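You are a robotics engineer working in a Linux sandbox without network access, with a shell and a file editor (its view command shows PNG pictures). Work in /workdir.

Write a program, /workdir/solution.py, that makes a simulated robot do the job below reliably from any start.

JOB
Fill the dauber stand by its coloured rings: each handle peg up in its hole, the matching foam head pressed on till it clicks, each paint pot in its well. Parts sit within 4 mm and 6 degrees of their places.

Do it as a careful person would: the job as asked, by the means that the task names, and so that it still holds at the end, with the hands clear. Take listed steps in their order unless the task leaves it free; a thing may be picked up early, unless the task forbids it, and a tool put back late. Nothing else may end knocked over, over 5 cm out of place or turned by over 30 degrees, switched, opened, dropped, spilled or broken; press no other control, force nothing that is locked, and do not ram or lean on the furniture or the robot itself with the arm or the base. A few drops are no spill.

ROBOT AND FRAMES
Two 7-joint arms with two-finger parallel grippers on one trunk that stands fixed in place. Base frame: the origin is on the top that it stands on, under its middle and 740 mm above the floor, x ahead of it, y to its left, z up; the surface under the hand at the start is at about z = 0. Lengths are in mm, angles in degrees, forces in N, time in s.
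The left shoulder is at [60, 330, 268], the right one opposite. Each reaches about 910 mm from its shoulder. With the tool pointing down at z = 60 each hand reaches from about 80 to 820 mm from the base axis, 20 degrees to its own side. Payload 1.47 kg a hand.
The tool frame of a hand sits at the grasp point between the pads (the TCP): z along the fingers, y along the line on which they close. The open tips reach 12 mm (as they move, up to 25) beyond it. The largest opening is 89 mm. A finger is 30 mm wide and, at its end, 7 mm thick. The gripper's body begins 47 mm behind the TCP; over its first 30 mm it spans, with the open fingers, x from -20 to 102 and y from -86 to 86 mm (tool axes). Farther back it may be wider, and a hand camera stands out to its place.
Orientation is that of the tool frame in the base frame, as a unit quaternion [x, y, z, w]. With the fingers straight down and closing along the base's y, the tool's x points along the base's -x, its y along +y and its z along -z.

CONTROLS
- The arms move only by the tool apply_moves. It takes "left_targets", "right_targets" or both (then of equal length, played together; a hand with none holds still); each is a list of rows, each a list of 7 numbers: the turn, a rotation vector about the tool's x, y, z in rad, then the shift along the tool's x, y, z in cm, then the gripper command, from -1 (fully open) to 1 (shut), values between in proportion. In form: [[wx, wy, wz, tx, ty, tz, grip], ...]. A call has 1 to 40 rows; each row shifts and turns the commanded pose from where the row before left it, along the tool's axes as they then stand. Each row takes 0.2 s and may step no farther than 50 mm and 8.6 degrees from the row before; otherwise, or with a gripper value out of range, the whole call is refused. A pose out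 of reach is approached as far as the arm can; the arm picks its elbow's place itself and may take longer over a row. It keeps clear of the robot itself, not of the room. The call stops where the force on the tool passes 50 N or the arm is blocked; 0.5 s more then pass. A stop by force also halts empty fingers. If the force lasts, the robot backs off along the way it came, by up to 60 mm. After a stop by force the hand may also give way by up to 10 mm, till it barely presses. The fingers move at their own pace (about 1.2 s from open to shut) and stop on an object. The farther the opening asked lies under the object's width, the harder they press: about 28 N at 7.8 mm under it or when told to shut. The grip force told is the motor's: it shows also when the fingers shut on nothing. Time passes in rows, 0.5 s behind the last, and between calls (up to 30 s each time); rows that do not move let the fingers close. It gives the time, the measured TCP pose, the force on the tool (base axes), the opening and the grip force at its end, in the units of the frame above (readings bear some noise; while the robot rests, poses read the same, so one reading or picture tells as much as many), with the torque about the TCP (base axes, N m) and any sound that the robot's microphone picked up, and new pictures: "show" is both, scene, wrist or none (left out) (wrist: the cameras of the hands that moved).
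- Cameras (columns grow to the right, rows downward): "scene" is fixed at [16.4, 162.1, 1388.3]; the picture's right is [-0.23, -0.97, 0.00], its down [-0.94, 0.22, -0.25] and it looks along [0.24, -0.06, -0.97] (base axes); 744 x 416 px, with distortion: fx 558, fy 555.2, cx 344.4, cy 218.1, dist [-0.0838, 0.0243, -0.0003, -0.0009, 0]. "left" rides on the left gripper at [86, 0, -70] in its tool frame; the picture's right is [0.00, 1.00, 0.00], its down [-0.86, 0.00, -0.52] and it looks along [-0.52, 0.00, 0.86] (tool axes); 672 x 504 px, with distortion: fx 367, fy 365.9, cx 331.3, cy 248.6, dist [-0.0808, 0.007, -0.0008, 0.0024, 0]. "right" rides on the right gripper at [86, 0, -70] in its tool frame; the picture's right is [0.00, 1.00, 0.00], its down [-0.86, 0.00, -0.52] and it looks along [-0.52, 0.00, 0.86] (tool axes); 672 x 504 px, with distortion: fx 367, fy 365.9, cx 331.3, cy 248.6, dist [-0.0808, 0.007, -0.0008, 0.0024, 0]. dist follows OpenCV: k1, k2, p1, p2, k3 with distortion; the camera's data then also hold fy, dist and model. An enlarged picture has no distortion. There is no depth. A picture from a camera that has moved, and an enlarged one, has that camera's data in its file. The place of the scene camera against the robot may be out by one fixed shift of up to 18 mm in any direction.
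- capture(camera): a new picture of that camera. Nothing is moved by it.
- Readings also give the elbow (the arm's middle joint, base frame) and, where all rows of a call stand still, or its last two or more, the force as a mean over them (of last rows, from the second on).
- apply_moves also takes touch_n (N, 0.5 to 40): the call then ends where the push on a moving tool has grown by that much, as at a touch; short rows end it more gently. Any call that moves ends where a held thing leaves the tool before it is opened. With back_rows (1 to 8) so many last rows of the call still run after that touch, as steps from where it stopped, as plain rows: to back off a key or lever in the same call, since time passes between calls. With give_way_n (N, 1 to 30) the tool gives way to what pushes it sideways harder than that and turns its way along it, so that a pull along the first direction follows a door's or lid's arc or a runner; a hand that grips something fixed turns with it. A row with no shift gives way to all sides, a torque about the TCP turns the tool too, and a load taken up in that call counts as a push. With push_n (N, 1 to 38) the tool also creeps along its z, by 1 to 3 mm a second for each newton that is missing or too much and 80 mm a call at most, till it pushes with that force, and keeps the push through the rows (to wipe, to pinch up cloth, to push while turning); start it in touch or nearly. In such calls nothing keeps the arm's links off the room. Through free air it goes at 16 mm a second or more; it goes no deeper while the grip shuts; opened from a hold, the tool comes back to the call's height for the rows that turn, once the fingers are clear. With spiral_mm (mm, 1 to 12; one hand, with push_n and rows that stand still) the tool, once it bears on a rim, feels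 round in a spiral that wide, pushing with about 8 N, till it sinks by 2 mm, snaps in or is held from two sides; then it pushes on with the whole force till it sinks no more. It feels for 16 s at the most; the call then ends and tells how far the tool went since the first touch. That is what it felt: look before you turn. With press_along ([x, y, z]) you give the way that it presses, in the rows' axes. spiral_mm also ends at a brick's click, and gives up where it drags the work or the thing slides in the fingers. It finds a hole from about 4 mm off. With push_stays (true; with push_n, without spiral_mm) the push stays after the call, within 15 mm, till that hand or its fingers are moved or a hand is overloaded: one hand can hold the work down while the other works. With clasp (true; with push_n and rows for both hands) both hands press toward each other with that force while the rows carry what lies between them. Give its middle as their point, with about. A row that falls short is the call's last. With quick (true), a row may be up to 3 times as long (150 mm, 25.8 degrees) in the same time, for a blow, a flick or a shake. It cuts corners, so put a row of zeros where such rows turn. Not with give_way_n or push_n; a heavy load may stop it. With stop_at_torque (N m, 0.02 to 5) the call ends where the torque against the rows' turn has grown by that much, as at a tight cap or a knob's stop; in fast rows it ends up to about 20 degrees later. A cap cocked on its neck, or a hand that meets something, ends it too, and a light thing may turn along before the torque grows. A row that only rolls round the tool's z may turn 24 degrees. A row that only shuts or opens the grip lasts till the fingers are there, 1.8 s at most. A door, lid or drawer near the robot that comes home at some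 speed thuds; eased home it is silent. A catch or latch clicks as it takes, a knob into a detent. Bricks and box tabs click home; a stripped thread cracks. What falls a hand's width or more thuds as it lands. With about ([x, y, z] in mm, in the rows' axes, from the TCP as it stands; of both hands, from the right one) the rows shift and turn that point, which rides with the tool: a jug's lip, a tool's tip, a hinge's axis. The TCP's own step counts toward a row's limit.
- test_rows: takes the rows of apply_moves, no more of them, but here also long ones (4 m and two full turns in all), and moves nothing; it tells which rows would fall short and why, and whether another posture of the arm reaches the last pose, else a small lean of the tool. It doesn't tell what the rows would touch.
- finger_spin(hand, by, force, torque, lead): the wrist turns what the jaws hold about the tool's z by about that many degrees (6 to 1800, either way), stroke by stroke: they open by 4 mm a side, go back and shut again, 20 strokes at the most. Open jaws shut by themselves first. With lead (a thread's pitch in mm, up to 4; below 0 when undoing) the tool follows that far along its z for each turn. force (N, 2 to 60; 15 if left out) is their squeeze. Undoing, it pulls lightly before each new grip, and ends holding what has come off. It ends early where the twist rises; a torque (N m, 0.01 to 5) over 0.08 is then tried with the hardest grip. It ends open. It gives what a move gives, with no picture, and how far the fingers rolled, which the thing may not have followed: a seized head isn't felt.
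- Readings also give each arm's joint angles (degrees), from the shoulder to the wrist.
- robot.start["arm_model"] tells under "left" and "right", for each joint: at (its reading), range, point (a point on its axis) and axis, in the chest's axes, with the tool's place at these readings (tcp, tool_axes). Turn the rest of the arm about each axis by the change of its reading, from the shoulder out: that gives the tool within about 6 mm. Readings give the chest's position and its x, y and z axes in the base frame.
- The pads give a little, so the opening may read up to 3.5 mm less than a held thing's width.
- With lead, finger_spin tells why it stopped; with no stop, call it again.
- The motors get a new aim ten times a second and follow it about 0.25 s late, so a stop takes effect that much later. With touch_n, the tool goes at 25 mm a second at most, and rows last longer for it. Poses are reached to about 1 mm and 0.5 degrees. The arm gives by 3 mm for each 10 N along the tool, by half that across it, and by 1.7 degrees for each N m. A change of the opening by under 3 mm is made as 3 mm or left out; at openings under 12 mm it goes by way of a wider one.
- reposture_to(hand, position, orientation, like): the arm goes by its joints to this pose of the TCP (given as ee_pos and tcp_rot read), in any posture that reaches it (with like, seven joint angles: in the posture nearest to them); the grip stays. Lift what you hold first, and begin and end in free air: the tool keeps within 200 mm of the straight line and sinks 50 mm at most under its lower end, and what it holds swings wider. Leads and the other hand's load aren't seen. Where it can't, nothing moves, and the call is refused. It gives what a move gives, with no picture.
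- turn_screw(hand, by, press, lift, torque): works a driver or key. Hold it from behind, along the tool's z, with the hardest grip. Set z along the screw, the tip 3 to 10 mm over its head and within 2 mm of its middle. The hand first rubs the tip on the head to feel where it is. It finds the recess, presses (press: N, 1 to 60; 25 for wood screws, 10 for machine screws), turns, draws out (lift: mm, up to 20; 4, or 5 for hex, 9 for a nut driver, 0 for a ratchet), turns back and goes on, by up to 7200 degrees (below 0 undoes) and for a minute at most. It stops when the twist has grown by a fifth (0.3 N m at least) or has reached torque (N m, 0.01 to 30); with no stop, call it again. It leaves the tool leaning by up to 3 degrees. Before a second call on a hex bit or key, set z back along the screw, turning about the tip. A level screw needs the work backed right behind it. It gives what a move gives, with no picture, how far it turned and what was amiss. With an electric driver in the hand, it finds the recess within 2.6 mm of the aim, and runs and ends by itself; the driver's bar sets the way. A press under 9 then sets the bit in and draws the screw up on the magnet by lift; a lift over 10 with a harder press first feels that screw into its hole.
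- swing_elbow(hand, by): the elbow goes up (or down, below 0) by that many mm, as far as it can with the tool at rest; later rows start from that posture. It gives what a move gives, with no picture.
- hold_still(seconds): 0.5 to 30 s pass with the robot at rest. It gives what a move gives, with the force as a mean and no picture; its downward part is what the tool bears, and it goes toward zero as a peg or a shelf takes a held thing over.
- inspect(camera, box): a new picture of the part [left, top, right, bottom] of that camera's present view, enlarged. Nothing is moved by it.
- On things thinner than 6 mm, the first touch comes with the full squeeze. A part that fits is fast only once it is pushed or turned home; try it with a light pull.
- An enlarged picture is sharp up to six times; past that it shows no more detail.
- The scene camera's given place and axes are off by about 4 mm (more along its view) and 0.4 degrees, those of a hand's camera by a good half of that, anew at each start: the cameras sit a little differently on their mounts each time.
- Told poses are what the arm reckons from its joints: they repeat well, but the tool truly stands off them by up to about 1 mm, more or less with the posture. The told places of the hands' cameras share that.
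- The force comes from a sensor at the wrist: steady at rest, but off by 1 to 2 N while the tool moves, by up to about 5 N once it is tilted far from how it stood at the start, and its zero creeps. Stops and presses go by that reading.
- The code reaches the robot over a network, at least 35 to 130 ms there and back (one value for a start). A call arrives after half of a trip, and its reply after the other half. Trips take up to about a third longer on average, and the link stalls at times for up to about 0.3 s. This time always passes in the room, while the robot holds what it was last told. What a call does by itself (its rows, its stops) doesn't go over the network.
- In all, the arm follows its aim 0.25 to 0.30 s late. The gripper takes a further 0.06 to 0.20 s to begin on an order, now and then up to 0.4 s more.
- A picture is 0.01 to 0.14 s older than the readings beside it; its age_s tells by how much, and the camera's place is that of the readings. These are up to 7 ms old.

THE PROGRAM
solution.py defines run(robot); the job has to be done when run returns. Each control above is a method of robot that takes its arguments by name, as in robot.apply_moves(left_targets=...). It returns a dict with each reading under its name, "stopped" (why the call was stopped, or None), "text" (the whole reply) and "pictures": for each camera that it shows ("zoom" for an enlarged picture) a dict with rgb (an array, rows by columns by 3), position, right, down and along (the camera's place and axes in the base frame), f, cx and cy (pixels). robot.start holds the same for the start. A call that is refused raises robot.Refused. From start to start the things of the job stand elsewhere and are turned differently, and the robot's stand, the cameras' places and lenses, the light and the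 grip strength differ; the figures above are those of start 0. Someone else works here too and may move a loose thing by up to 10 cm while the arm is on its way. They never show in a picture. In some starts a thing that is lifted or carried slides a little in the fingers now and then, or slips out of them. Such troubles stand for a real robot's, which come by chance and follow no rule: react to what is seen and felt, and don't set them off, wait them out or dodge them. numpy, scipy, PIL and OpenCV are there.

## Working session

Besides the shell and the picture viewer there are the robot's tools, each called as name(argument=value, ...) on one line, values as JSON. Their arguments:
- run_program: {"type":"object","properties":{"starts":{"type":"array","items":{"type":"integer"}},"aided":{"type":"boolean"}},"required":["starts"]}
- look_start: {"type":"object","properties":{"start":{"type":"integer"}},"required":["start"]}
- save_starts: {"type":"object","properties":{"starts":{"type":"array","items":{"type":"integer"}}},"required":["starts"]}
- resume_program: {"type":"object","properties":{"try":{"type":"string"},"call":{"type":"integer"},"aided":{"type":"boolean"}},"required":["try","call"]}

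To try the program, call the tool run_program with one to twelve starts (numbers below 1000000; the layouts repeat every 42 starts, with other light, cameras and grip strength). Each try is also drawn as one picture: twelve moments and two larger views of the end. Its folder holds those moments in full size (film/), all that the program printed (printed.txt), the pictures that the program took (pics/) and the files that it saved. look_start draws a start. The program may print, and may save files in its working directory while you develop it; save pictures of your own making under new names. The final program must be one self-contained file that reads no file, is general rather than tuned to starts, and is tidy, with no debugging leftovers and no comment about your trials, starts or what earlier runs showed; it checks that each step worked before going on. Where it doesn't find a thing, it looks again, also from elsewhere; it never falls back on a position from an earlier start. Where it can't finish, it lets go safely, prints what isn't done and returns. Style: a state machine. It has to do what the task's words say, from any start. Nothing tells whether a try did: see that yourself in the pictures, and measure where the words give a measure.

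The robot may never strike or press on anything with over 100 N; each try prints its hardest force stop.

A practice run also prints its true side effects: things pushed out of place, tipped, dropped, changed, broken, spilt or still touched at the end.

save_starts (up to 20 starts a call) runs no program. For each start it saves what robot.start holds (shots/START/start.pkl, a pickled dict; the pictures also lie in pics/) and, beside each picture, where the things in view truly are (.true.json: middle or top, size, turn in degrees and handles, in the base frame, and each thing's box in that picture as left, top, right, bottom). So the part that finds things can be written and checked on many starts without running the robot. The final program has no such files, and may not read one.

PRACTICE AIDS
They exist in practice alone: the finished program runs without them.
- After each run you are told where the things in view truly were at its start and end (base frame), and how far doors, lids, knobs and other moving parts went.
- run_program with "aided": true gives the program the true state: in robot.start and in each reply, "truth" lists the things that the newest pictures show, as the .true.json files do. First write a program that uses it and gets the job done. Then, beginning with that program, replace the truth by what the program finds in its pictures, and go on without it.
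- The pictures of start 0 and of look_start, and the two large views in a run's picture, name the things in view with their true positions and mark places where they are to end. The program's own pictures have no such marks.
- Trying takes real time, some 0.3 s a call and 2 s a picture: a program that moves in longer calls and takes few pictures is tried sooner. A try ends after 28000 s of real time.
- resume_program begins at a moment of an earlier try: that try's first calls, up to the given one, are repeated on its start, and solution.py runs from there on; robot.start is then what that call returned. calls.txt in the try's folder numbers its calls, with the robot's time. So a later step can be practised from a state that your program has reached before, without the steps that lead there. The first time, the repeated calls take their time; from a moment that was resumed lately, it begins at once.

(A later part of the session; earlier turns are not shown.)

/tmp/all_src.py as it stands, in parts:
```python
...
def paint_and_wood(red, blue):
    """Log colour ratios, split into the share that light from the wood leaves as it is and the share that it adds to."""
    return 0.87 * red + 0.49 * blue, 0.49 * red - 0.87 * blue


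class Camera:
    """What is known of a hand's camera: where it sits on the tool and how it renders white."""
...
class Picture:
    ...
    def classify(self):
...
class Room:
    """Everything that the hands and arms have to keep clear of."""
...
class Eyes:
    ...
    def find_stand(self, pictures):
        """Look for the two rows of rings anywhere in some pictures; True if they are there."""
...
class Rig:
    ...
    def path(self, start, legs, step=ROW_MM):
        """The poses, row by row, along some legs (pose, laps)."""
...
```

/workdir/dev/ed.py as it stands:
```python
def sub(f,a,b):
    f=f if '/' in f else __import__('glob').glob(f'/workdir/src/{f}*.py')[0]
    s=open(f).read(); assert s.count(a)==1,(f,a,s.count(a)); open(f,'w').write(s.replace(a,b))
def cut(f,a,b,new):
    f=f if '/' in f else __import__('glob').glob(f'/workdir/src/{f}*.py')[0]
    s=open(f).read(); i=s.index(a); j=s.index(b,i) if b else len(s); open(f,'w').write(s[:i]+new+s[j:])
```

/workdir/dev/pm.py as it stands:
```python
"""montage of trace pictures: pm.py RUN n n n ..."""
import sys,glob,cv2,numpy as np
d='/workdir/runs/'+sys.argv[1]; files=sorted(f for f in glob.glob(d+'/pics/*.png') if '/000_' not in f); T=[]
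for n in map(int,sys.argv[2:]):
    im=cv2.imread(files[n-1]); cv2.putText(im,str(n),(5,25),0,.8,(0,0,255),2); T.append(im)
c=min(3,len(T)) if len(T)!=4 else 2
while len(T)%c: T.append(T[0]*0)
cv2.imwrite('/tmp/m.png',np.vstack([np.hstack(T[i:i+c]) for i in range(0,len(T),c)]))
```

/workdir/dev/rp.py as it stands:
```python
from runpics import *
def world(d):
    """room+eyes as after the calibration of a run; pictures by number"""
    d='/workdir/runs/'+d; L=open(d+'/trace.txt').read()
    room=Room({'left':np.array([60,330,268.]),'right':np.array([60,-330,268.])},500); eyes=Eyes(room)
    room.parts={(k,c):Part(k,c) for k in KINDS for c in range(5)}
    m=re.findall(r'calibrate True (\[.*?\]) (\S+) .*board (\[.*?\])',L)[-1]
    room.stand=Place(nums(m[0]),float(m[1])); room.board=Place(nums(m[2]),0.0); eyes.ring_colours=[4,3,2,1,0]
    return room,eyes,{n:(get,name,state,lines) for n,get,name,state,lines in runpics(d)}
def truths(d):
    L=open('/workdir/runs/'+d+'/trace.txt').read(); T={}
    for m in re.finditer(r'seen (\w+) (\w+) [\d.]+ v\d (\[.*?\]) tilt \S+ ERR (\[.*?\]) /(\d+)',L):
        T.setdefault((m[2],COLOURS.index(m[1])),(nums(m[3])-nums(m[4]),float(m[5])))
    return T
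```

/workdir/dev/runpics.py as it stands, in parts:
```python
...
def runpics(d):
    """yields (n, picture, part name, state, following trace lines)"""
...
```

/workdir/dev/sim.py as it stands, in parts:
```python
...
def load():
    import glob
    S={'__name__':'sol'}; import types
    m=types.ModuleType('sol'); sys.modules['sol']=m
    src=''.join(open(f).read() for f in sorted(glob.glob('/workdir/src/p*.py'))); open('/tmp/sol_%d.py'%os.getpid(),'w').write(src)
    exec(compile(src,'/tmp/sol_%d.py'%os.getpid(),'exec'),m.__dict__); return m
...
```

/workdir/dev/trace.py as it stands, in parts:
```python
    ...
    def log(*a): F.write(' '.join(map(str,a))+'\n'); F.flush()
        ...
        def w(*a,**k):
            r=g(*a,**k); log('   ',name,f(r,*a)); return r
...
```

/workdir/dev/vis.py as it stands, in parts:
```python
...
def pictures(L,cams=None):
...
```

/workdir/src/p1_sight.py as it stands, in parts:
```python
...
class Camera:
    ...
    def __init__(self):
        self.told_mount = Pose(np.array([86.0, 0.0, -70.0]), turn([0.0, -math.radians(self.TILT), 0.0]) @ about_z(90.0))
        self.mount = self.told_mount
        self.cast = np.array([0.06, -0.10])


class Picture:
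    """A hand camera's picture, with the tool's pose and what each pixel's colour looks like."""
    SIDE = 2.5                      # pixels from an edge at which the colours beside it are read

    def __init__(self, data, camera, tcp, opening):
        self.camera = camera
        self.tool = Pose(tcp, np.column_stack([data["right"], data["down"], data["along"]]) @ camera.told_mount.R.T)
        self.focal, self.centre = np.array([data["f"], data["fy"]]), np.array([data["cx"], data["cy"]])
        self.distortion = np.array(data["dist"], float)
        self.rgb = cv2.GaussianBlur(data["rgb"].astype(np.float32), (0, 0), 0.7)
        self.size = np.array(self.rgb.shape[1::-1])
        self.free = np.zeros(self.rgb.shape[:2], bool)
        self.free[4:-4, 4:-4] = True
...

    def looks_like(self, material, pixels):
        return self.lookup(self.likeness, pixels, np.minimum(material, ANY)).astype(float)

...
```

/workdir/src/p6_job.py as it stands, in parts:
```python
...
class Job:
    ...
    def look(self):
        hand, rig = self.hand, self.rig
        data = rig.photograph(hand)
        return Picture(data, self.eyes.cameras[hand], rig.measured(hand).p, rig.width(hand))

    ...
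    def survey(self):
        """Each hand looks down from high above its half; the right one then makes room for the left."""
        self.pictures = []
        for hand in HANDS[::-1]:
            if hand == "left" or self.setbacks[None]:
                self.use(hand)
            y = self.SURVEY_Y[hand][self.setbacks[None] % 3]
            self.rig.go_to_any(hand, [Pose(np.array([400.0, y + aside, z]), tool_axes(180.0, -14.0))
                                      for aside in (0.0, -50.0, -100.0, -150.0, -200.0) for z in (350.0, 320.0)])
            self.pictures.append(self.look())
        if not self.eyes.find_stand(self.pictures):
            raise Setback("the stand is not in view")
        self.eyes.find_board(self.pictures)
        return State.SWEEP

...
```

```bash
cd /workdir; head -30 runs/024_start133/trace.txt | cut -c1-220; cd dev; python pm.py 024_start133 1 2 3 4 5 6
```

```text
SURVEY  t 0.0
    pic 1 right tcp [399.8, -220.0, 349.6] w 88.9 yaw -180 lean -14 track 0.4 0.27
    pic 2 left tcp [399.7, 219.7, 349.9] w 88.9 yaw 180 lean -14 track 0.4 0.36
SWEEP  t 17.0
    pic 3 left tcp [346.9, -20.6, 225.9] w 88.9 yaw -180 lean -11 track 1.8 0.48
    pic 4 left tcp [327.9, -48.1, 228.0] w 88.9 yaw 110 lean -11 track 0.7 0.21
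    pic 5 left tcp [296.7, -39.1, 226.8] w 88.9 yaw 40 lean -11 track 0.8 0.35
    calibrate False [317.56, -20.32] 0.16 mount [84.131, 0.024, -68.379] [-0.0068, 0.069, 0.0296] cast [0.06, -0.1] board [378.0, -17.4]
  >> sweep: the views of the stand's rings don't agree
  !! SETBACK
RECOVER  t 27.2
SURVEY  t 27.2
    pic 6 right tcp [401.1, -100.3, 350.5] w 88.9 yaw 180 lean -14 track 1.2 0.39
    pic 7 left tcp [400.6, 99.8, 351.2] w 88.9 yaw 180 lean -14 track 1.4 0.29
SWEEP  t 46.1
    pic 8 left tcp [347.0, -20.3, 229.4] w 88.9 yaw -180 lean -11 track 0.2 0.42
    pic 9 left tcp [328.0, -48.2, 229.6] w 88.9 yaw 110 lean -11 track 0.3 0.21
    pic 10 left tcp [295.0, -40.3, 229.3] w 88.9 yaw 40 lean -11 track 0.4 0.20
    calibrate False [317.42, -20.52] 0.20 mount [83.873, 0.369, -68.565] [0.0514, 0.0279, -0.0187] cast [0.06, -0.1] board [376.8, -16.1]
  >> sweep: the views of the stand's rings don't agree
  !! SETBACK
RECOVER  t 55.8
SURVEY  t 55.8
    pic 11 right tcp [400.0, -339.8, 350.2] w 88.9 yaw 180 lean -14 track 0.3 0.36
    pic 12 left tcp [400.2, 160.7, 348.9] w 88.9 yaw -180 lean -14 track 1.3 0.16
SWEEP  t 70.7
    pic 13 left tcp [347.1, -21.6, 230.5] w 88.9 yaw 180 lean -11 track 1.7 0.34
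    pic 14 left tcp [329.0, -49.4, 229.5] w 88.9 yaw 111 lean -11 track 0.7 0.61
    pic 15 left tcp [295.8, -40.7, 229.1] w 88.9 yaw 40 lean -11 track 0.3 0.31
    calibrate False [317.43, -20.57] 0.14 mount [84.231, 0.069, -68.087] [-0.0364, 0.0915, 0.0533] cast [0.06, -0.1] board [377.3, -18.8]
```

```bash
cd /workdir; cat dev/tr.sh; grep -n "SETBACK" runs/024_start160/trace.txt; n=$(grep -n "SETBACK" runs/024_start160/trace.txt | head -1 | cut -d: -f1); sed -n "$((n-12)),$((n+110))p" runs/024_start160/trace.txt | dev/tr.sh | cut -c1-190
```

```text
#!/bin/sh
sed -e 's/stopped in row \([0-9]*\) ([a-z]* hand): the force on the tool changed by as much as was asked; the commanded pose now lies on the row.s line, as far along as the tool got/TOUCH\1/' -e 's/call apply_moves//' -e 's/ \+/ /g' -e 's/tcp \[/[/' "$@" | grep -v -e '^CHOOSE' -e '^CARRY' -e '^GRASP' -e '^ALIGN' -e '^INSERT' -e '^RELEASE' -e '^ cpu'
114:  !! SETBACK
202:  !! SETBACK
213:  !! SETBACK
224:  !! SETBACK
397:  !! SETBACK
 pic 26 left [348.4, -148.0, 164.2] w 36.3 yaw -165 lean 11 track 0.2 0.36
 at_home green handle 0.63 share 0.67 [ 346.9 -147.9 65. ] tilt 0.2
APPROACH red handle t 227.4
 plan left pitch 12.0 HOME at 83.0
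 pic 27 left [257.9, 349.8, 171.6] w 36.3 yaw 180 lean 12 track 0.4 0.26
 examine True 0.82 handle in socket v3 [254.9 350.2 57. ] tilt 0.1
 {} t 244.7 stopped: stopped in row 13 (left hand): the held thing left the tool; the commanded pose is now the measured one [] z [433.1 -52.3 170.9] w 12.5 F [0.2, -0.4, 0.4]
 >> carry: the left arm was stopped on its way: stopped in row 13 (left hand): the held thing left the tool; the commanded pose is now the measured one
 !! SETBACK
RECOVER red handle t 244.7
SEARCH red handle t 244.7
 pic 28 left [454.0, -25.0, 186.0] w 88.8 yaw -105 lean -9 track 0.7 0.26
APPROACH red handle t 248.3
 plan left pitch 107.0 LYING at 50.0
 pic 29 left [643.2, 61.3, 96.8] w 20.1 yaw -33 lean 19 track 0.8 0.36
 examine True 0.83 handle v1 [657.7 51.5 7.7] tilt 87.7
 pic 30 left [490.0, -17.3, 93.3] w 11.9 yaw -60 lean 12 track 0.9 0.23
 in_hand 0.88 foot [58.5 0.3 5.9] was [59. 0. 5.9] axis [-54.8 -0.3] was [-54.8 -0. ] [486. -10.3 71.2] tilt 94.7
SET_DOWN red handle t 270.4
 {'touch_n': 4.0} t 275.1 stopped: TOUCH19 [] z [489.7 -16.6 43.1] w 11.9 F [0.0, -0.6, 1.2]
 pic 31 left [489.0, -16.3, 96.8] w 36.0 yaw -60 lean 12 track 0.8 0.00
 examine True 0.82 handle v1 [484.7 -7.7 17.6] tilt 88.4
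APPROACH red handle t 278.5
 plan right pitch -62.0 HOME at 83.0
 pic 32 right [515.4, -64.0, 103.3] w 36.0 yaw 120 lean 26 track 2.6 0.16
 examine True 0.74 handle v1 [483.5 -5. 16.7] tilt 86.8
 pic 33 right [327.2, -78.9, 149.6] w 19.5 yaw 165 lean -62 track 1.7 0.26
 in_hand 0.32 foot [-64.4 0.6 58.9] was [-64. 0. 59.1] axis [50.7 -0.5] was [50.6 0. ] [348.2 -84.6 113. ] tilt 0.9
 track_stand True [318.2, -18.8] -0.07
 sink_to [-0.2 -0.5 0.2] t 309.3
 {'touch_n': 5.0} t 312.9 stopped: TOUCH15 [] z [326.2 -77. 99.9] w 19.5 F [0.0, 0.1, 1.2]
 pic 34 right [325.7, -77.0, 154.0] w 35.6 yaw 165 lean -62 track 0.5 0.00
 at_home red handle 0.72 share 0.81 [347. -83.1 65. ] tilt 0.4
APPROACH green head t 316.3
 plan right pitch 0.0 HOME at 25.0
 pic 35 right [337.9, -237.5, 113.7] w 55.4 yaw 120 lean 0 track 0.4 0.27
 examine True 0.82 head v3 [ 337.4 -237.6 29.9] tilt 0.1
 pic 36 right [346.9, -146.7, 174.0] w 39.9 yaw 120 lean -0 track 0.5 0.40
 in_hand 0.84 foot [-0. 0.3 35.3] was [-0.4 0. 36.3] axis [-0.6 -0.8] was [-0. -0.] [ 346.8 -146.5 159.9] tilt 1.2
 track_stand True [318.4, -19.05] -0.05
 at_home green handle 0.38 share 0.60 [ 347.2 -147. 65. ] tilt 0.1
 sink_to [-0.2 -0.6 -0. ] t 336.3
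 {'touch_n': 16.0} t 338.8 stopped: TOUCH9 ['heard: snap'] z [ 348.9 -146.7 138.4] w 39.9 F [-0.7, -0.5, 2.3]
 pic 37 right [347.6, -147.7, 191.7] w 55.4 yaw 120 lean 1 track 1.8 0.00
 at_home green head 0.85 share 1.00 [ 346.4 -148. 124.1] tilt 0.2
APPROACH red head t 342.2
 plan right pitch 24.0 HOME at 25.0
 pic 38 right [201.2, -149.5, 98.7] w 55.4 yaw -150 lean 24 track 0.9 0.16
 examine True 0.74 head v3 [ 173. -165.9 21. ] tilt 0.1
 pic 39 right [348.8, -79.0, 173.7] w 40.3 yaw -105 lean 24 track 0.5 0.30
 in_hand 0.66 foot [10.5 -0.4 33.9] was [10.4 0. 34.3] axis [-23.9 0.6] was [-23.5 -0. ] [347.5 -83.3 159.7] tilt 0.8
 track_stand True [318.26, -18.99] -0.07
 at_home red handle 0.63 share 0.68 [347. -83. 65.] tilt 0.2
 sink_to [0.4 0.2 0.6] t 364.2
 {'touch_n': 16.0} t 366.8 stopped: TOUCH10 ['heard: snap'] z [349. -78.1 137.5] w 40.3 F [-0.6, 0.4, 2.1]
 pic 40 right [348.7, -79.2, 190.7] w 55.4 yaw -105 lean 25 track 1.4 0.11
 at_home red head 0.88 share 1.00 [346.8 -83.7 123.7] tilt 0.1
APPROACH pink head t 370.2
 plan right pitch 0.0 HOME at 25.0
 pic 41 right [329.4, -329.9, 114.5] w 55.4 yaw -120 lean -0 track 0.6 0.11
 examine True 0.70 head v3 [ 329.7 -330.6 30.2] tilt 0.0
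 pic 42 right [347.3, 45.1, 172.6] w 26.4 yaw -60 lean 0 track 1.4 0.29
 in_hand 0.00 foot [-0.1 -0. 34.9] was [-0.1 -0. 35.9] axis [-0.1 0. ] was [-0.1 0. ] [347.5 44.9 159. ] tilt 0.4
 track_stand True [317.8, -18.96] -0.02
 at_home pink handle 0.41 share 0.57 [346.8 44.9 65. ] tilt 0.2
 sink_to [ 0.2 -0.2 0.5] t 391.4
 >> insert: the pink head did not go home; it stopped -17 mm above its place
 !! SETBACK
RECOVER pink head t 395.8
 pic 43 right [346.9, 45.0, 173.7] w 33.3 yaw -60 lean 0 track 0.4 0.43
 in_hand 0.00 foot [-0.1 -0. 36.4] was [-0.1 -0. 35.9] axis [-0.1 0. ] was [-0.1 0. ] [347. 44.7 158.5] tilt 0.5
 track_stand True [317.59, -19.01] -0.03
 at_home pink handle 0.36 share 0.57 [346.6 44.8 65. ] tilt 0.3
 sink_to [-0.4 -0.1 -0.2] t 401.2
 >> insert: the pink head did not go home; it stopped -16 mm above its place
 !! SETBACK
RECOVER pink head t 405.3
 pic 44 right [346.8, 44.3, 173.2] w 33.3 yaw -60 lean -0 track 1.0 0.27
 in_hand 0.00 foot [-0.1 -0. 36.7] was [-0.1 -0. 35.9] axis [-0.1 -0. ] was [-0.1 0. ] [346.9 44.2 157.8] tilt 0.2
 track_stand True [317.87, -19.21] -0.07
 at_home pink handle 0.38 share 0.58 [346.9 44.7 65. ] tilt 0.1
 sink_to [-0.1 -0.6 0. ] t 410.6
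 >> insert: the pink head did not go home; it stopped -15 mm above its place
 !! SETBACK
```

View /tmp/m.png

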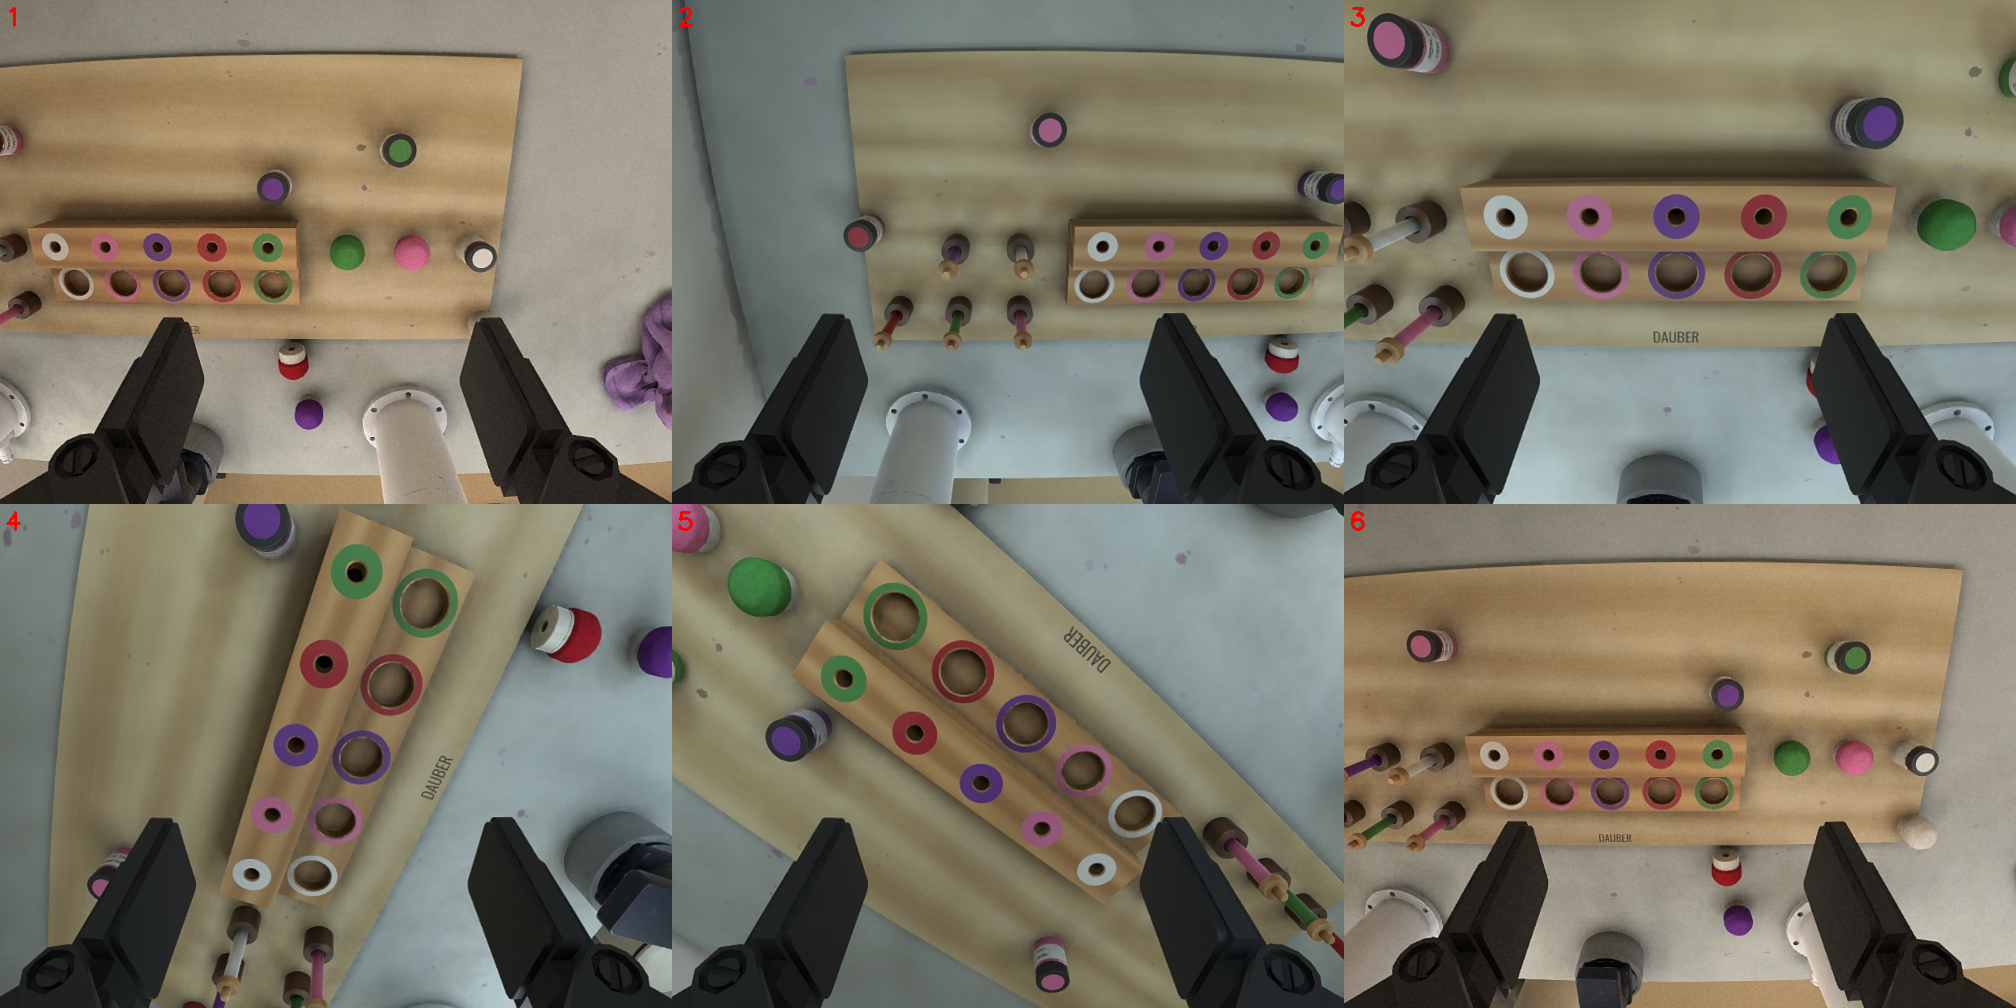

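```bash
cd /workdir; sed -n "224,262p;385,425p" runs/024_start160/trace.txt | dev/tr.sh | cut -c1-190; ls runs/024_start160; grep -n "" runs/024_start160/calls.txt | sed -n '215,262p' | cut -c1-170
```

```text
 !! SETBACK
RECOVER pink head t 414.9
 pic 45 right [485.5, -79.1, 80.4] w 33.7 yaw -90 lean -0 track 0.6 0.40
 in_hand 0.00 foot [-0.1 -0. 37.5] was [-0.1 -0. 35.9] axis [-0.1 0. ] was [-0.1 0. ] [485.4 -79.3 64.1] tilt 0.3
SET_DOWN pink head t 418.2
 {'touch_n': 4.0} t 422.9 stopped: TOUCH18 [] z [485. -78.8 33.9] w 33.7 F [-0.2, 0.2, 0.7]
 pic 46 right [485.0, -79.1, 88.0] w 56.1 yaw -90 lean 0 track 0.3 0.11
 examine True 0.75 head v1 [483.8 -77.5 30.1] tilt 0.0
APPROACH purple head t 426.2
 plan left pitch 12.0 HOME at 25.0
 pic 47 left [43.8, -177.5, 106.4] w 56.1 yaw -120 lean 13 track 3.2 0.77
 examine True 0.83 head v2 [ 34.4 -192.6 21.2] tilt 0.1
 seen pink head 0.75 v1 [483.8 -77.5 30.1] tilt 0.0
 pic 48 left [346.4, -17.8, 175.4] w 39.9 yaw -75 lean 12 track 1.3 0.24
 in_hand 0.85 foot [ 4.6 -0.1 34.8] was [ 5.1 -0. 36.1] axis [-11.4 0.5] was [-11.8 0. ] [347.1 -20.2 161.7] tilt 0.5
 track_stand True [318.68, -20.21] -0.02
 at_home purple handle 0.54 share 0.67 [347.4 -20.2 65. ] tilt 0.2
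 sink_to [-0. -0.4 0.3] t 455.4
 {'touch_n': 16.0} t 458.1 stopped: TOUCH10 ['heard: snap'] z [347.8 -19.1 138.2] w 39.9 F [-0.1, -1.0, 0.9]
 pic 49 left [346.4, -17.7, 191.6] w 55.4 yaw -75 lean 12 track 2.1 0.00
 at_home purple head 0.92 share 1.00 [347.1 -20.3 124.2] tilt 0.4
APPROACH white head t 461.6
 plan right pitch -124.0 LYING at 25.0
 pic 50 right [214.4, -418.5, 89.7] w 56.1 yaw 7 lean -35 track 2.0 0.34
 examine True 0.84 head v2 [ 171.3 -424.4 19.4] tilt 88.4
 pic 51 right [240.3, -288.3, 75.5] w 28.4 yaw 75 lean -35 track 0.9 0.38
 sink_to [-0. -0.8 -0. ] t 715.0
 {'touch_n': 5.0} t 717.0 stopped: TOUCH7 [] z [289.1 -84.7 59.6] w 34.0 F [-0.9, -0.3, 0.8]
 pic 73 left [289.2, -84.0, 112.9] w 49.5 yaw -0 lean 24 track 1.0 0.00
 at_home red pot 0.85 share 0.83 [292.4 -84.4 37.7] tilt 0.1
APPROACH pink pot t 720.4
 plan left pitch 24.0 HOME at 35.0
 pic 74 left [485.8, 109.3, 116.9] w 49.5 yaw 60 lean 24 track 0.4 0.34
 examine True 0.85 pot v3 [502.3 137.1 31.6] tilt 0.1
 >> grasp: the fingers missed the pink pot
 !! SETBACK
RECOVER pink pot t 735.5
APPROACH pink pot t 735.5
 plan left pitch 18.0 HOME at 35.0
 pic 75 left [489.8, 114.9, 120.2] w 49.5 yaw 60 lean 18 track 0.9 0.32
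 examine False 0.00 pot v0 [502.3 137.1 31.6] tilt 0.1
 >> the pink pot is not where it was seen
APPROACH pink pot t 737.9
 plan left pitch 18.0 HOME at 35.0
 pic 76 left [447.7, 58.5, 120.4] w 49.5 yaw 105 lean 18 track 0.9 0.28
 examine True 0.66 pot v1 [440.7 81.5 31.6] tilt 0.1
 pic 77 left [289.1, 43.3, 90.9] w 33.7 yaw 15 lean 18 track 0.3 0.41
 in_hand 0.86 foot [10.6 0.1 44.1] was [10.2 0. 42.8] axis [-17.3 -0. ] was [-17.6 -0. ] [292.3 44.1 68.2] tilt 0.4
 track_stand True [318.51, -20.2] 0.01
 sink_to [-0. 0.4 -0.6] t 759.8
 {'touch_n': 5.0} t 761.9 stopped: TOUCH7 [] z [289.3 43.2 60.4] w 33.7 F [-1.2, -0.4, 0.9]
 pic 78 left [288.6, 42.2, 114.7] w 49.5 yaw 15 lean 18 track 1.3 0.11
 at_home pink pot 0.86 share 0.84 [292.5 44. 37.6] tilt 0.1
INSPECT t 765.3
 pic 79 left [237.3, -19.8, 249.1] w 88.8 yaw -0 lean 4 track 0.8 0.27
 pic 80 left [359.5, -90.9, 249.2] w 88.8 yaw 120 lean 4 track 0.5 0.35
calls.txt
film
film.png
pics
printed.txt
solution.py
trace.txt
215:215 366.8 s apply_moves
216:216 368.1 s apply_moves
217:217 369.4 s apply_moves
218:218 370.2 s apply_moves
219:219 370.8 s test_rows
220:220 373.1 s apply_moves
221:221 373.2 s test_rows
222:222 374.1 s apply_moves
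223:223 376.1 s apply_moves
224:224 379.6 s apply_moves
225:225 381.1 s apply_moves
226:226 383.2 s apply_moves
227:227 384.0 s test_rows
228:228 387.4 s apply_moves
229:229 387.6 s test_rows
230:230 388.4 s apply_moves
231:231 389.7 s apply_moves
232:232 390.6 s apply_moves
233:233 391.4 s apply_moves
234:234 394.3 s apply_moves
235:235 395.8 s apply_moves
236:236 396.1 s test_rows
237:237 396.9 s apply_moves
238:238 397.1 s test_rows
239:239 397.9 s apply_moves
240:240 399.4 s apply_moves
241:241 400.3 s apply_moves
242:242 401.2 s apply_moves
243:243 403.8 s apply_moves
244:244 405.3 s apply_moves
245:245 405.5 s test_rows
246:246 406.4 s apply_moves
247:247 406.5 s test_rows
248:248 407.4 s apply_moves
249:249 408.9 s apply_moves
250:250 409.7 s apply_moves
251:251 410.6 s apply_moves
252:252 413.4 s apply_moves
253:253 414.9 s apply_moves
254:254 415.5 s test_rows
255:255 417.2 s apply_moves
256:256 417.3 s test_rows
257:257 418.2 s apply_moves
258:258 422.9 s apply_moves
259:259 424.1 s apply_moves
260:260 425.4 s apply_moves
261:261 426.2 s apply_moves
262:262 427.8 s test_rows
```

```bash
cd /workdir/dev; python pm.py 024_start160 41 42 43 44 45 46; ls ../shots | wc -l; ls ../shots | head -50 | tr '\n' ' '
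```

```text
60
0 1 10 11 12 13 14 15 16 17 18 19 2 20 21 22 23 24 25 26 27 28 29 3 30 31 32 33 34 35 36 37 38 39 4 40 41 42 43 44 45 46 47 48 49 5 50 51 52 53 
```

View /tmp/m.png

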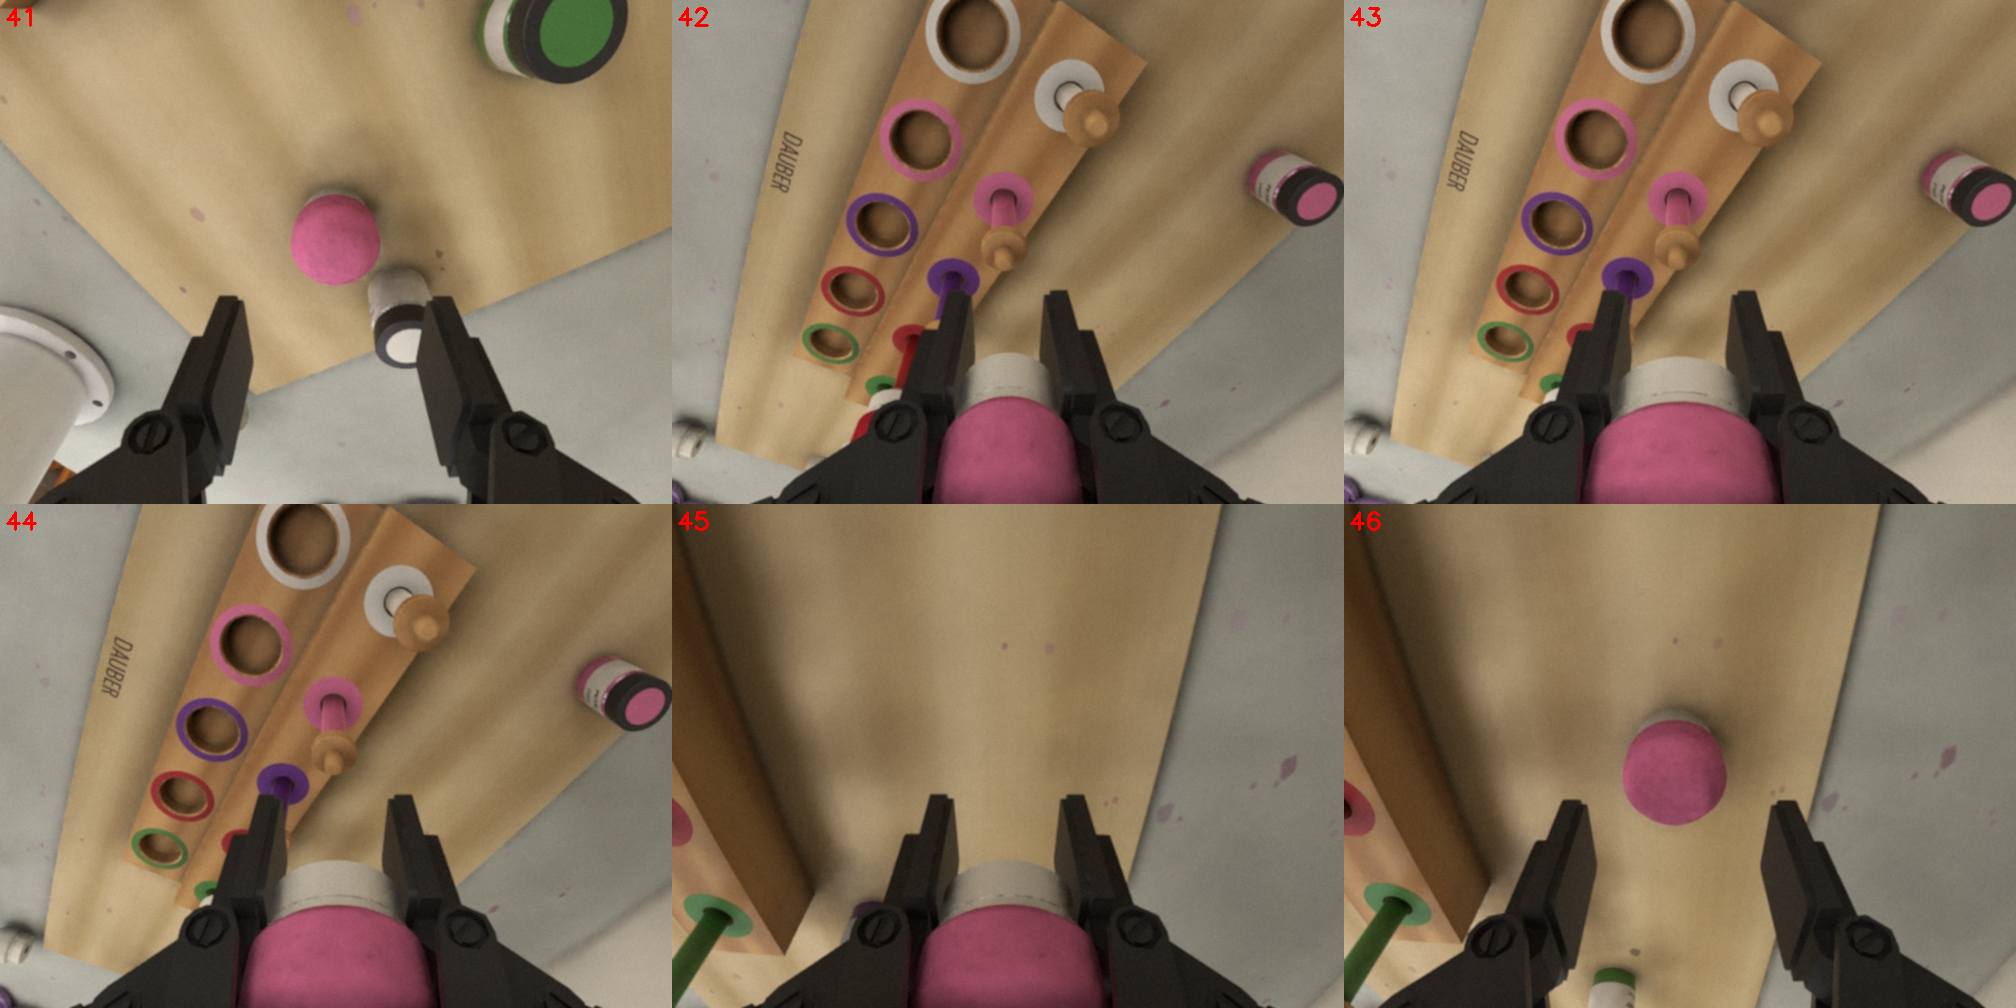

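```bash
cd /workdir/dev; cat > c1.py <<'EOF'
from rp import *
rows=[]
def stats(pic):
    logs=np.log(pic.rgb+4); ch=logs[...,::2]-logs[...,1:2]
    c=ch[pic.free][::7]; w=paint_and_wood(*c.T)[1]
    # two clusters on woodiness
    t=w.mean()
    for _ in range(10): t=(w[w>t].mean()+w[w<=t].mean())/2
    f=np.log(pic.rgb[440:470,90:130].reshape(-1,3).mean(0)+4)
    return np.median(c[w>t],0),np.median(c[w<=t],0),f[::2]-f[1],(w>t).mean(),np.exp(f[1])
for d in sorted(glob.glob('/workdir/runs/02[0-4]*')+glob.glob('/workdir/runs/01[6-9]*')):
    if not os.path.exists(d+'/trace.txt'): continue
    L=open(d+'/trace.txt').read()
    if 'SURVEY' not in L: continue
    P=list(runpics(d)); seen=set()
    for n,get,name,state,lines in P:
        h=lines[0].split()[2]
        if state=='SURVEY' and h not in seen:
            seen.add(h); pic=get(); wood,table,fing,share,lum=stats(pic)
            ok=len(re.findall('calibrate True',L))>=2
            print(os.path.basename(d),h,'ring',pic.cast if ok else None,'wood',wood,'table',table,'fing',fing,f'{share:.2f} {lum:.0f}')
            if ok: rows.append((pic.cast,wood,table,fing))
R=np.array(rows); np.set_printoptions(precision=3)
print(R[:,0].mean(0),R[:,0].std(0))
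for i in (1,2,3): print(i,(R[:,i]-R[:,0]).mean(0),(R[:,i]-R[:,0]).std(0),np.abs((R[:,i]-R[:,0])-(R[:,i]-R[:,0]).mean(0)).max(0))
EOF
python c1.py | tail -45
```

```text
016_start72 left ring [ 0.03 -0.07] wood [ 0.15 -0.3 ] table [ 0.01 -0.09] fing [ 0.06 -0.12] 0.43 25
016_start76 right ring [ 0.03 -0.08] wood [ 0.14 -0.31] table [-0.   -0.08] fing [ 0.07 -0.13] 0.51 21
016_start76 left ring [-0.   -0.05] wood [ 0.11 -0.28] table [-0.03 -0.07] fing [ 0.02 -0.1 ] 0.47 29
016_start81 right ring [ 0.04 -0.11] wood [ 0.14 -0.34] table [ 0.   -0.11] fing [ 0.06 -0.17] 0.50 30
016_start81 left ring [ 0.08 -0.12] wood [ 0.2  -0.36] table [ 0.06 -0.15] fing [ 0.12 -0.2 ] 0.48 36
021_start43 right ring [ 0.06 -0.1 ] wood [ 0.18 -0.34] table [ 0.04 -0.12] fing [ 0.1  -0.18] 0.34 31
021_start43 left ring [ 0.04 -0.08] wood [ 0.16 -0.33] table [ 0.02 -0.11] fing [ 0.08 -0.17] 0.62 25
021_start48 right ring [ 0.02 -0.08] wood [ 0.13 -0.31] table [-0.01 -0.08] fing [ 0.04 -0.14] 0.49 21
021_start48 left ring [ 0.02 -0.06] wood [ 0.14 -0.3 ] table [-0.   -0.09] fing [ 0.05 -0.13] 0.48 22
021_start52 right ring [ 0.01 -0.06] wood [ 0.12 -0.29] table [-0.02 -0.07] fing [ 0.04 -0.11] 0.50 26
021_start52 left ring [ 0.04 -0.08] wood [ 0.16 -0.32] table [ 0.02 -0.11] fing [ 0.08 -0.15] 0.47 26
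021_start55 right ring [ 0.05 -0.11] wood [ 0.15 -0.34] table [ 0.02 -0.11] fing [ 0.08 -0.18] 0.54 27
021_start55 left ring [ 0.04 -0.1 ] wood [ 0.16 -0.33] table [ 0.02 -0.12] fing [ 0.08 -0.16] 0.44 29
021_start59 right ring [ 0.01 -0.1 ] wood [ 0.12 -0.33] table [-0.02 -0.1 ] fing [ 0.03 -0.16] 0.57 24
021_start59 left ring [ 0.07 -0.14] wood [ 0.19 -0.38] table [ 0.05 -0.17] fing [ 0.1  -0.22] 0.40 28
021_start64 right ring [-0.06 -0.04] wood [ 0.05 -0.26] table [-0.09 -0.04] fing [-0.05 -0.08] 0.51 28
021_start64 left ring [ 0.02 -0.07] wood [ 0.14 -0.31] table [-0.01 -0.1 ] fing [ 0.04 -0.13] 0.48 24
023_start100 right ring [ 0.04 -0.08] wood [ 0.15 -0.3 ] table [ 0.01 -0.08] fing [ 0.06 -0.11] 0.46 41
023_start100 left ring [ 0.06 -0.1 ] wood [ 0.18 -0.33] table [ 0.04 -0.13] fing [ 0.1  -0.16] 0.39 32
023_start103 right ring [ 0.05 -0.11] wood [ 0.16 -0.33] table [ 0.02 -0.11] fing [ 0.08 -0.16] 0.51 34
023_start103 left ring [ 0.05 -0.1 ] wood [ 0.17 -0.33] table [ 0.03 -0.13] fing [ 0.1  -0.16] 0.48 25
023_start112 right ring [-0.   -0.07] wood [ 0.1 -0.3] table [-0.04 -0.07] fing [ 0.01 -0.13] 0.49 23
023_start112 left ring [ 0.03 -0.1 ] wood [ 0.15 -0.33] table [ 0.01 -0.12] fing [ 0.06 -0.17] 0.47 29
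023_start114 right ring [ 0.04 -0.06] wood [ 0.14 -0.29] table [ 0.   -0.06] fing [ 0.06 -0.1 ] 0.53 23
023_start114 left ring [ 0.02 -0.07] wood [ 0.14 -0.3 ] table [ 0.   -0.09] fing [ 0.05 -0.12] 0.44 28
023_start117 right ring [ 0.07 -0.11] wood [ 0.18 -0.34] table [ 0.04 -0.11] fing [ 0.11 -0.18] 0.57 24
023_start117 left ring [ 0.07 -0.13] wood [ 0.19 -0.36] table [ 0.05 -0.15] fing [ 0.11 -0.19] 0.40 34
023_start96 right ring [ 0.01 -0.08] wood [ 0.12 -0.31] table [-0.02 -0.08] fing [ 0.03 -0.14] 0.49 22
023_start96 left ring [ 0.05 -0.1 ] wood [ 0.17 -0.33] table [ 0.03 -0.13] fing [ 0.09 -0.17] 0.48 24
024_start112 right ring [-0.01 -0.07] wood [ 0.1 -0.3] table [-0.04 -0.07] fing [ 0.01 -0.13] 0.49 23
024_start112 left ring [ 0.03 -0.1 ] wood [ 0.15 -0.33] table [ 0.01 -0.12] fing [ 0.06 -0.17] 0.47 29
024_start133 right ring None wood [ 0.18 -0.32] table [ 0.04 -0.09] fing [ 0.1  -0.14] 0.50 27
024_start133 left ring None wood [ 0.05 -0.23] table [-0.09 -0.02] fing [-0.06 -0.02] 0.48 19
024_start152 right ring [ 0.14 -0.13] wood [ 0.24 -0.36] table [ 0.1  -0.13] fing [ 0.17 -0.19] 0.49 34
024_start152 left ring [ 0.02 -0.06] wood [ 0.14 -0.29] table [-0.   -0.08] fing [ 0.05 -0.11] 0.49 28
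024_start160 right ring [ 0.05 -0.08] wood [ 0.16 -0.31] table [ 0.02 -0.08] fing [ 0.09 -0.13] 0.51 25
024_start160 left ring [ 0.04 -0.09] wood [ 0.16 -0.32] table [ 0.02 -0.11] fing [ 0.08 -0.15] 0.48 28
024_start162 right ring [ 0.06 -0.11] wood [ 0.17 -0.35] table [ 0.03 -0.12] fing [ 0.09 -0.18] 0.53 24
024_start162 left ring [ 0.04 -0.11] wood [ 0.16 -0.35] table [ 0.02 -0.14] fing [ 0.08 -0.17] 0.43 29
024_start165 right ring [ 0.04 -0.09] wood [ 0.14 -0.32] table [ 0.01 -0.09] fing [ 0.07 -0.15] 0.51 24
024_start165 left ring [ 0.04 -0.11] wood [ 0.16 -0.35] table [ 0.02 -0.14] fing [ 0.09 -0.19] 0.49 24
[ 0.037 -0.09 ] [0.027 0.022]
1 [ 0.112 -0.233] [0.006 0.006] [0.012 0.019]
2 [-0.026 -0.014] [0.005 0.014] [0.01  0.019]
3 [ 0.032 -0.063] [0.009 0.013] [0.029 0.03 ]
```

```bash
cd /workdir; cat > /tmp/e1.py <<'EOF'
from ed import *
sub('p1_sight','''        self.cast = np.array([0.06, -0.10])
''','''        self.cast = np.zeros(2)
''')
sub('p1_sight','''    SIDE = 2.5                      # pixels from an edge at which the colours beside it are read
''','''    SIDE = 2.5                      # pixels from an edge at which the colours beside it are read
    WOOD_CHROMA = np.array([0.112, -0.233])
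''')
sub('p1_sight','''    def looks_like(self, material, pixels):''','''    def balance_on_wood(self):
        """Set the camera's white by the board, which makes up the warmer half of a view from high above."""
        chroma = self.chroma[self.free]
        woodiness = paint_and_wood(*chroma.T)[1]
        self.camera.cast = self.cast + np.median(chroma[woodiness > woodiness.mean()], axis=0) - self.WOOD_CHROMA
        self.classify()

    def looks_like(self, material, pixels):''')
sub('p6_job','''            self.pictures.append(self.look())
''','''            self.pictures.append(self.look())
            self.pictures[-1].balance_on_wood()
''')
EOF
PYTHONPATH=dev python /tmp/e1.py; cd dev; cat > c2.py <<'EOF'
from rp import *
E=[]
for d in sorted(glob.glob('/workdir/runs/02[1-4]*')):
    P=list(runpics(d)); out=[]
    ok=len(re.findall('calibrate True',open(d+'/trace.txt').read()))>=2
    pics=[]
    for n,get,name,state,lines in P:
        if state=='SURVEY':
            pic=get(); ring=pic.cast; pic.camera=Camera(); pic.classify(); pic.balance_on_wood(); pics.append(pic)
            if ok: E.append(pic.cast-ring)
            else: out.append(pic.cast.round(3))
    room=Room({'left':np.array([60,330,268.]),'right':np.array([60,-330,268.])},500); eyes=Eyes(room)
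    r=eyes.find_stand(pics[:2]); print(os.path.basename(d),r,room.stand,*out)
E=np.array(E); print(E.mean(0).round(4).tolist(),E.std(0).round(4).tolist(),np.abs(E).max(0).round(4).tolist())
EOF
python c2.py; cat > c3.py <<'EOF'
import pickle,glob,numpy as np,cv2,os,sys
R=[]
for d in glob.glob('/workdir/shots/*'):
    s=pickle.load(open(d+'/start.pkl','rb'))
    for h in('left','right'):
        im=s['pictures'][h]['rgb'].astype(np.float32); g=im.mean(2)
        logs=np.log(cv2.GaussianBlur(im,(0,0),.7)+4)[:280]; c=(logs[...,::2]-logs[...,1:2]).reshape(-1,2)[::5]; w=.49*c[:,0]-.87*c[:,1]
        cast=np.median(c[w>w.mean()],0)-[.112,-.233]
        lum=np.percentile(g[:280],65); hp=g-cv2.GaussianBlur(g,(0,0),1.5); noise=1.48*np.median(np.abs(hp[:280]))
        f=g[330:480]; gm=lambda s:np.percentile(np.hypot(*np.gradient(cv2.GaussianBlur(f,(0,0),s))),99.3)
        R.append((int(os.path.basename(d)),h=='right',*cast,lum,noise/lum*100,gm(.6)/gm(3),(im.max(2)>250).mean()*100,s['pictures'][h]['f']))
R=np.array(R); np.set_printoptions(precision=3,suppress=True,linewidth=200); print(len(R))
for i,n in enumerate('red blue lum noise% sharp clip% f'.split(),2):
    o=np.argsort(R[:,i]); fm=lambda k:f"{int(R[k,0])}{'lr'[int(R[k,1])]}:{R[k,i]:.2f}"
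    print(n,np.percentile(R[:,i],[5,50,95]),'low',*map(fm,o[:5]),'high',*map(fm,o[-5:]))
EOF
python c3.py
```

```text
021_start43 True Place(xy=array([319.38, 180.31]), yaw=np.float64(-0.1601557045178285))
021_start48 True Place(xy=array([315.58, -23.77]), yaw=np.float64(0.1721824104371283))
021_start52 True Place(xy=array([319.45, -15.32]), yaw=np.float64(0.1681811321352842))
021_start55 True Place(xy=array([319.32, -68.86]), yaw=np.float64(0.07110094063364605))
021_start59 True Place(xy=array([ 317.95, -119.55]), yaw=np.float64(-0.272793641089131))
021_start64 True Place(xy=array([320.05, -21.51]), yaw=np.float64(0.16736440444501016))
120
red [0.005 0.053 0.108] low 15r:-0.03 37r:-0.02 58l:-0.00 50r:0.00 1l:0.00 high 4r:0.11 10l:0.11 39r:0.11 10r:0.11 53l:0.14
blue [-0.171 -0.118 -0.063] low 25l:-0.19 53l:-0.19 39l:-0.17 12r:-0.17 35r:-0.17 high 6r:-0.05 32l:-0.04 14l:-0.01 37r:0.00 1l:0.05
lum [112.667 131.833 159.767] low 35r:67.00 30l:97.33 37l:104.00 7l:111.00 11l:111.67 high 37r:164.33 16r:171.33 32r:174.67 28r:184.00 18r:186.33
noise% [0.55  1.026 1.843] low 55r:0.49 50l:0.51 49r:0.51 57r:0.52 0r:0.54 high 43l:1.88 39l:1.88 6l:1.92 37l:1.97 35r:1.98
sharp [2.161 2.483 2.879] low 59l:1.98 7l:2.01 34l:2.04 17r:2.05 58l:2.09 high 14r:2.92 20r:2.96 30r:2.99 58r:3.02 1r:3.12
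clip% [0.    0.    0.004] low 3l:0.00 3r:0.00 56l:0.00 56r:0.00 54l:0.00 high 34r:0.14 16r:0.16 28r:0.72 32r:1.27 18r:3.77
f [367. 367. 367.] low 3l:367.00 3r:367.00 56l:367.00 56r:367.00 54l:367.00 high 1r:367.00 28l:367.00 28r:367.00 34l:367.00 34r:367.00Traceback (most recent call last):
  File "/workdir/dev/c2.py", line 4, in <module>
    P=list(runpics(d)); out=[]
  File "/workdir/dev/runpics.py", line 7, in runpics
    L=open(d+'/trace.txt').read().splitlines(); files=sorted(f for f in glob.glob(d+'/pics/*.png') if '/000_' not in f)
      ~~~~^^^^^^^^^^^^^^^^
FileNotFoundError: [Errno 2] No such file or directory: '/workdir/runs/022_start52/trace.txt'
```

save_starts(starts=[1000,1001,1002,1003,1004,1005,1006,1007,1008,1009,1010,1011,1012,1013,1014,1015,1016,1017,1018,1019])

```text
shots/1000: start.pkl, pics/000_scene.true.json, pics/000_right.true.json, pics/000_left.true.json
shots/1001: start.pkl, pics/000_scene.true.json, pics/000_right.true.json, pics/000_left.true.json
shots/1002: start.pkl, pics/000_scene.true.json, pics/000_right.true.json, pics/000_left.true.json
shots/1003: start.pkl, pics/000_scene.true.json, pics/000_right.true.json, pics/000_left.true.json
shots/1004: start.pkl, pics/000_scene.true.json, pics/000_right.true.json, pics/000_left.true.json
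shots/1005: start.pkl, pics/000_scene.true.json, pics/000_right.true.json, pics/000_left.true.json
shots/1006: start.pkl, pics/000_scene.true.json, pics/000_right.true.json, pics/000_left.true.json
shots/1007: start.pkl, pics/000_scene.true.json, pics/000_right.true.json, pics/000_left.true.json
shots/1008: start.pkl, pics/000_scene.true.json, pics/000_right.true.json, pics/000_left.true.json
shots/1009: start.pkl, pics/000_scene.true.json, pics/000_right.true.json, pics/000_left.true.json
shots/1010: start.pkl, pics/000_scene.true.json, pics/000_right.true.json, pics/000_left.true.json
shots/1011: start.pkl, pics/000_scene.true.json, pics/000_right.true.json, pics/000_left.true.json
shots/1012: start.pkl, pics/000_scene.true.json, pics/000_right.true.json, pics/000_left.true.json
shots/1013: start.pkl, pics/000_scene.true.json, pics/000_right.true.json, pics/000_left.true.json
shots/1014: start.pkl, pics/000_scene.true.json, pics/000_right.true.json, pics/000_left.true.json
shots/1015: start.pkl, pics/000_scene.true.json, pics/000_right.true.json, pics/000_left.true.json
shots/1016: start.pkl, pics/000_scene.true.json, pics/000_right.true.json, pics/000_left.true.json
shots/1017: start.pkl, pics/000_scene.true.json, pics/000_right.true.json, pics/000_left.true.json
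shots/1018: start.pkl, pics/000_scene.true.json, pics/000_right.true.json, pics/000_left.true.json
shots/1019: start.pkl, pics/000_scene.true.json, pics/000_right.true.json, pics/000_left.true.json
```

save_starts(starts=[1020,1021,1022,1023,1024,1025,1026,1027,1028,1029,1030,1031,1032,1033,1034,1035,1036,1037,1038,1039])

```text
shots/1020: start.pkl, pics/000_scene.true.json, pics/000_right.true.json, pics/000_left.true.json
shots/1021: start.pkl, pics/000_scene.true.json, pics/000_right.true.json, pics/000_left.true.json
shots/1022: start.pkl, pics/000_scene.true.json, pics/000_right.true.json, pics/000_left.true.json
shots/1023: start.pkl, pics/000_scene.true.json, pics/000_right.true.json, pics/000_left.true.json
shots/1024: start.pkl, pics/000_scene.true.json, pics/000_right.true.json, pics/000_left.true.json
shots/1025: start.pkl, pics/000_scene.true.json, pics/000_right.true.json, pics/000_left.true.json
shots/1026: start.pkl, pics/000_scene.true.json, pics/000_right.true.json, pics/000_left.true.json
shots/1027: start.pkl, pics/000_scene.true.json, pics/000_right.true.json, pics/000_left.true.json
shots/1028: start.pkl, pics/000_scene.true.json, pics/000_right.true.json, pics/000_left.true.json
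shots/1029: start.pkl, pics/000_scene.true.json, pics/000_right.true.json, pics/000_left.true.json
shots/1030: start.pkl, pics/000_scene.true.json, pics/000_right.true.json, pics/000_left.true.json
shots/1031: start.pkl, pics/000_scene.true.json, pics/000_right.true.json, pics/000_left.true.json
shots/1032: start.pkl, pics/000_scene.true.json, pics/000_right.true.json, pics/000_left.true.json
shots/1033: start.pkl, pics/000_scene.true.json, pics/000_right.true.json, pics/000_left.true.json
shots/1034: start.pkl, pics/000_scene.true.json, pics/000_right.true.json, pics/000_left.true.json
shots/1035: start.pkl, pics/000_scene.true.json, pics/000_right.true.json, pics/000_left.true.json
shots/1036: start.pkl, pics/000_scene.true.json, pics/000_right.true.json, pics/000_left.true.json
shots/1037: start.pkl, pics/000_scene.true.json, pics/000_right.true.json, pics/000_left.true.json
shots/1038: start.pkl, pics/000_scene.true.json, pics/000_right.true.json, pics/000_left.true.json
shots/1039: start.pkl, pics/000_scene.true.json, pics/000_right.true.json, pics/000_left.true.json
```

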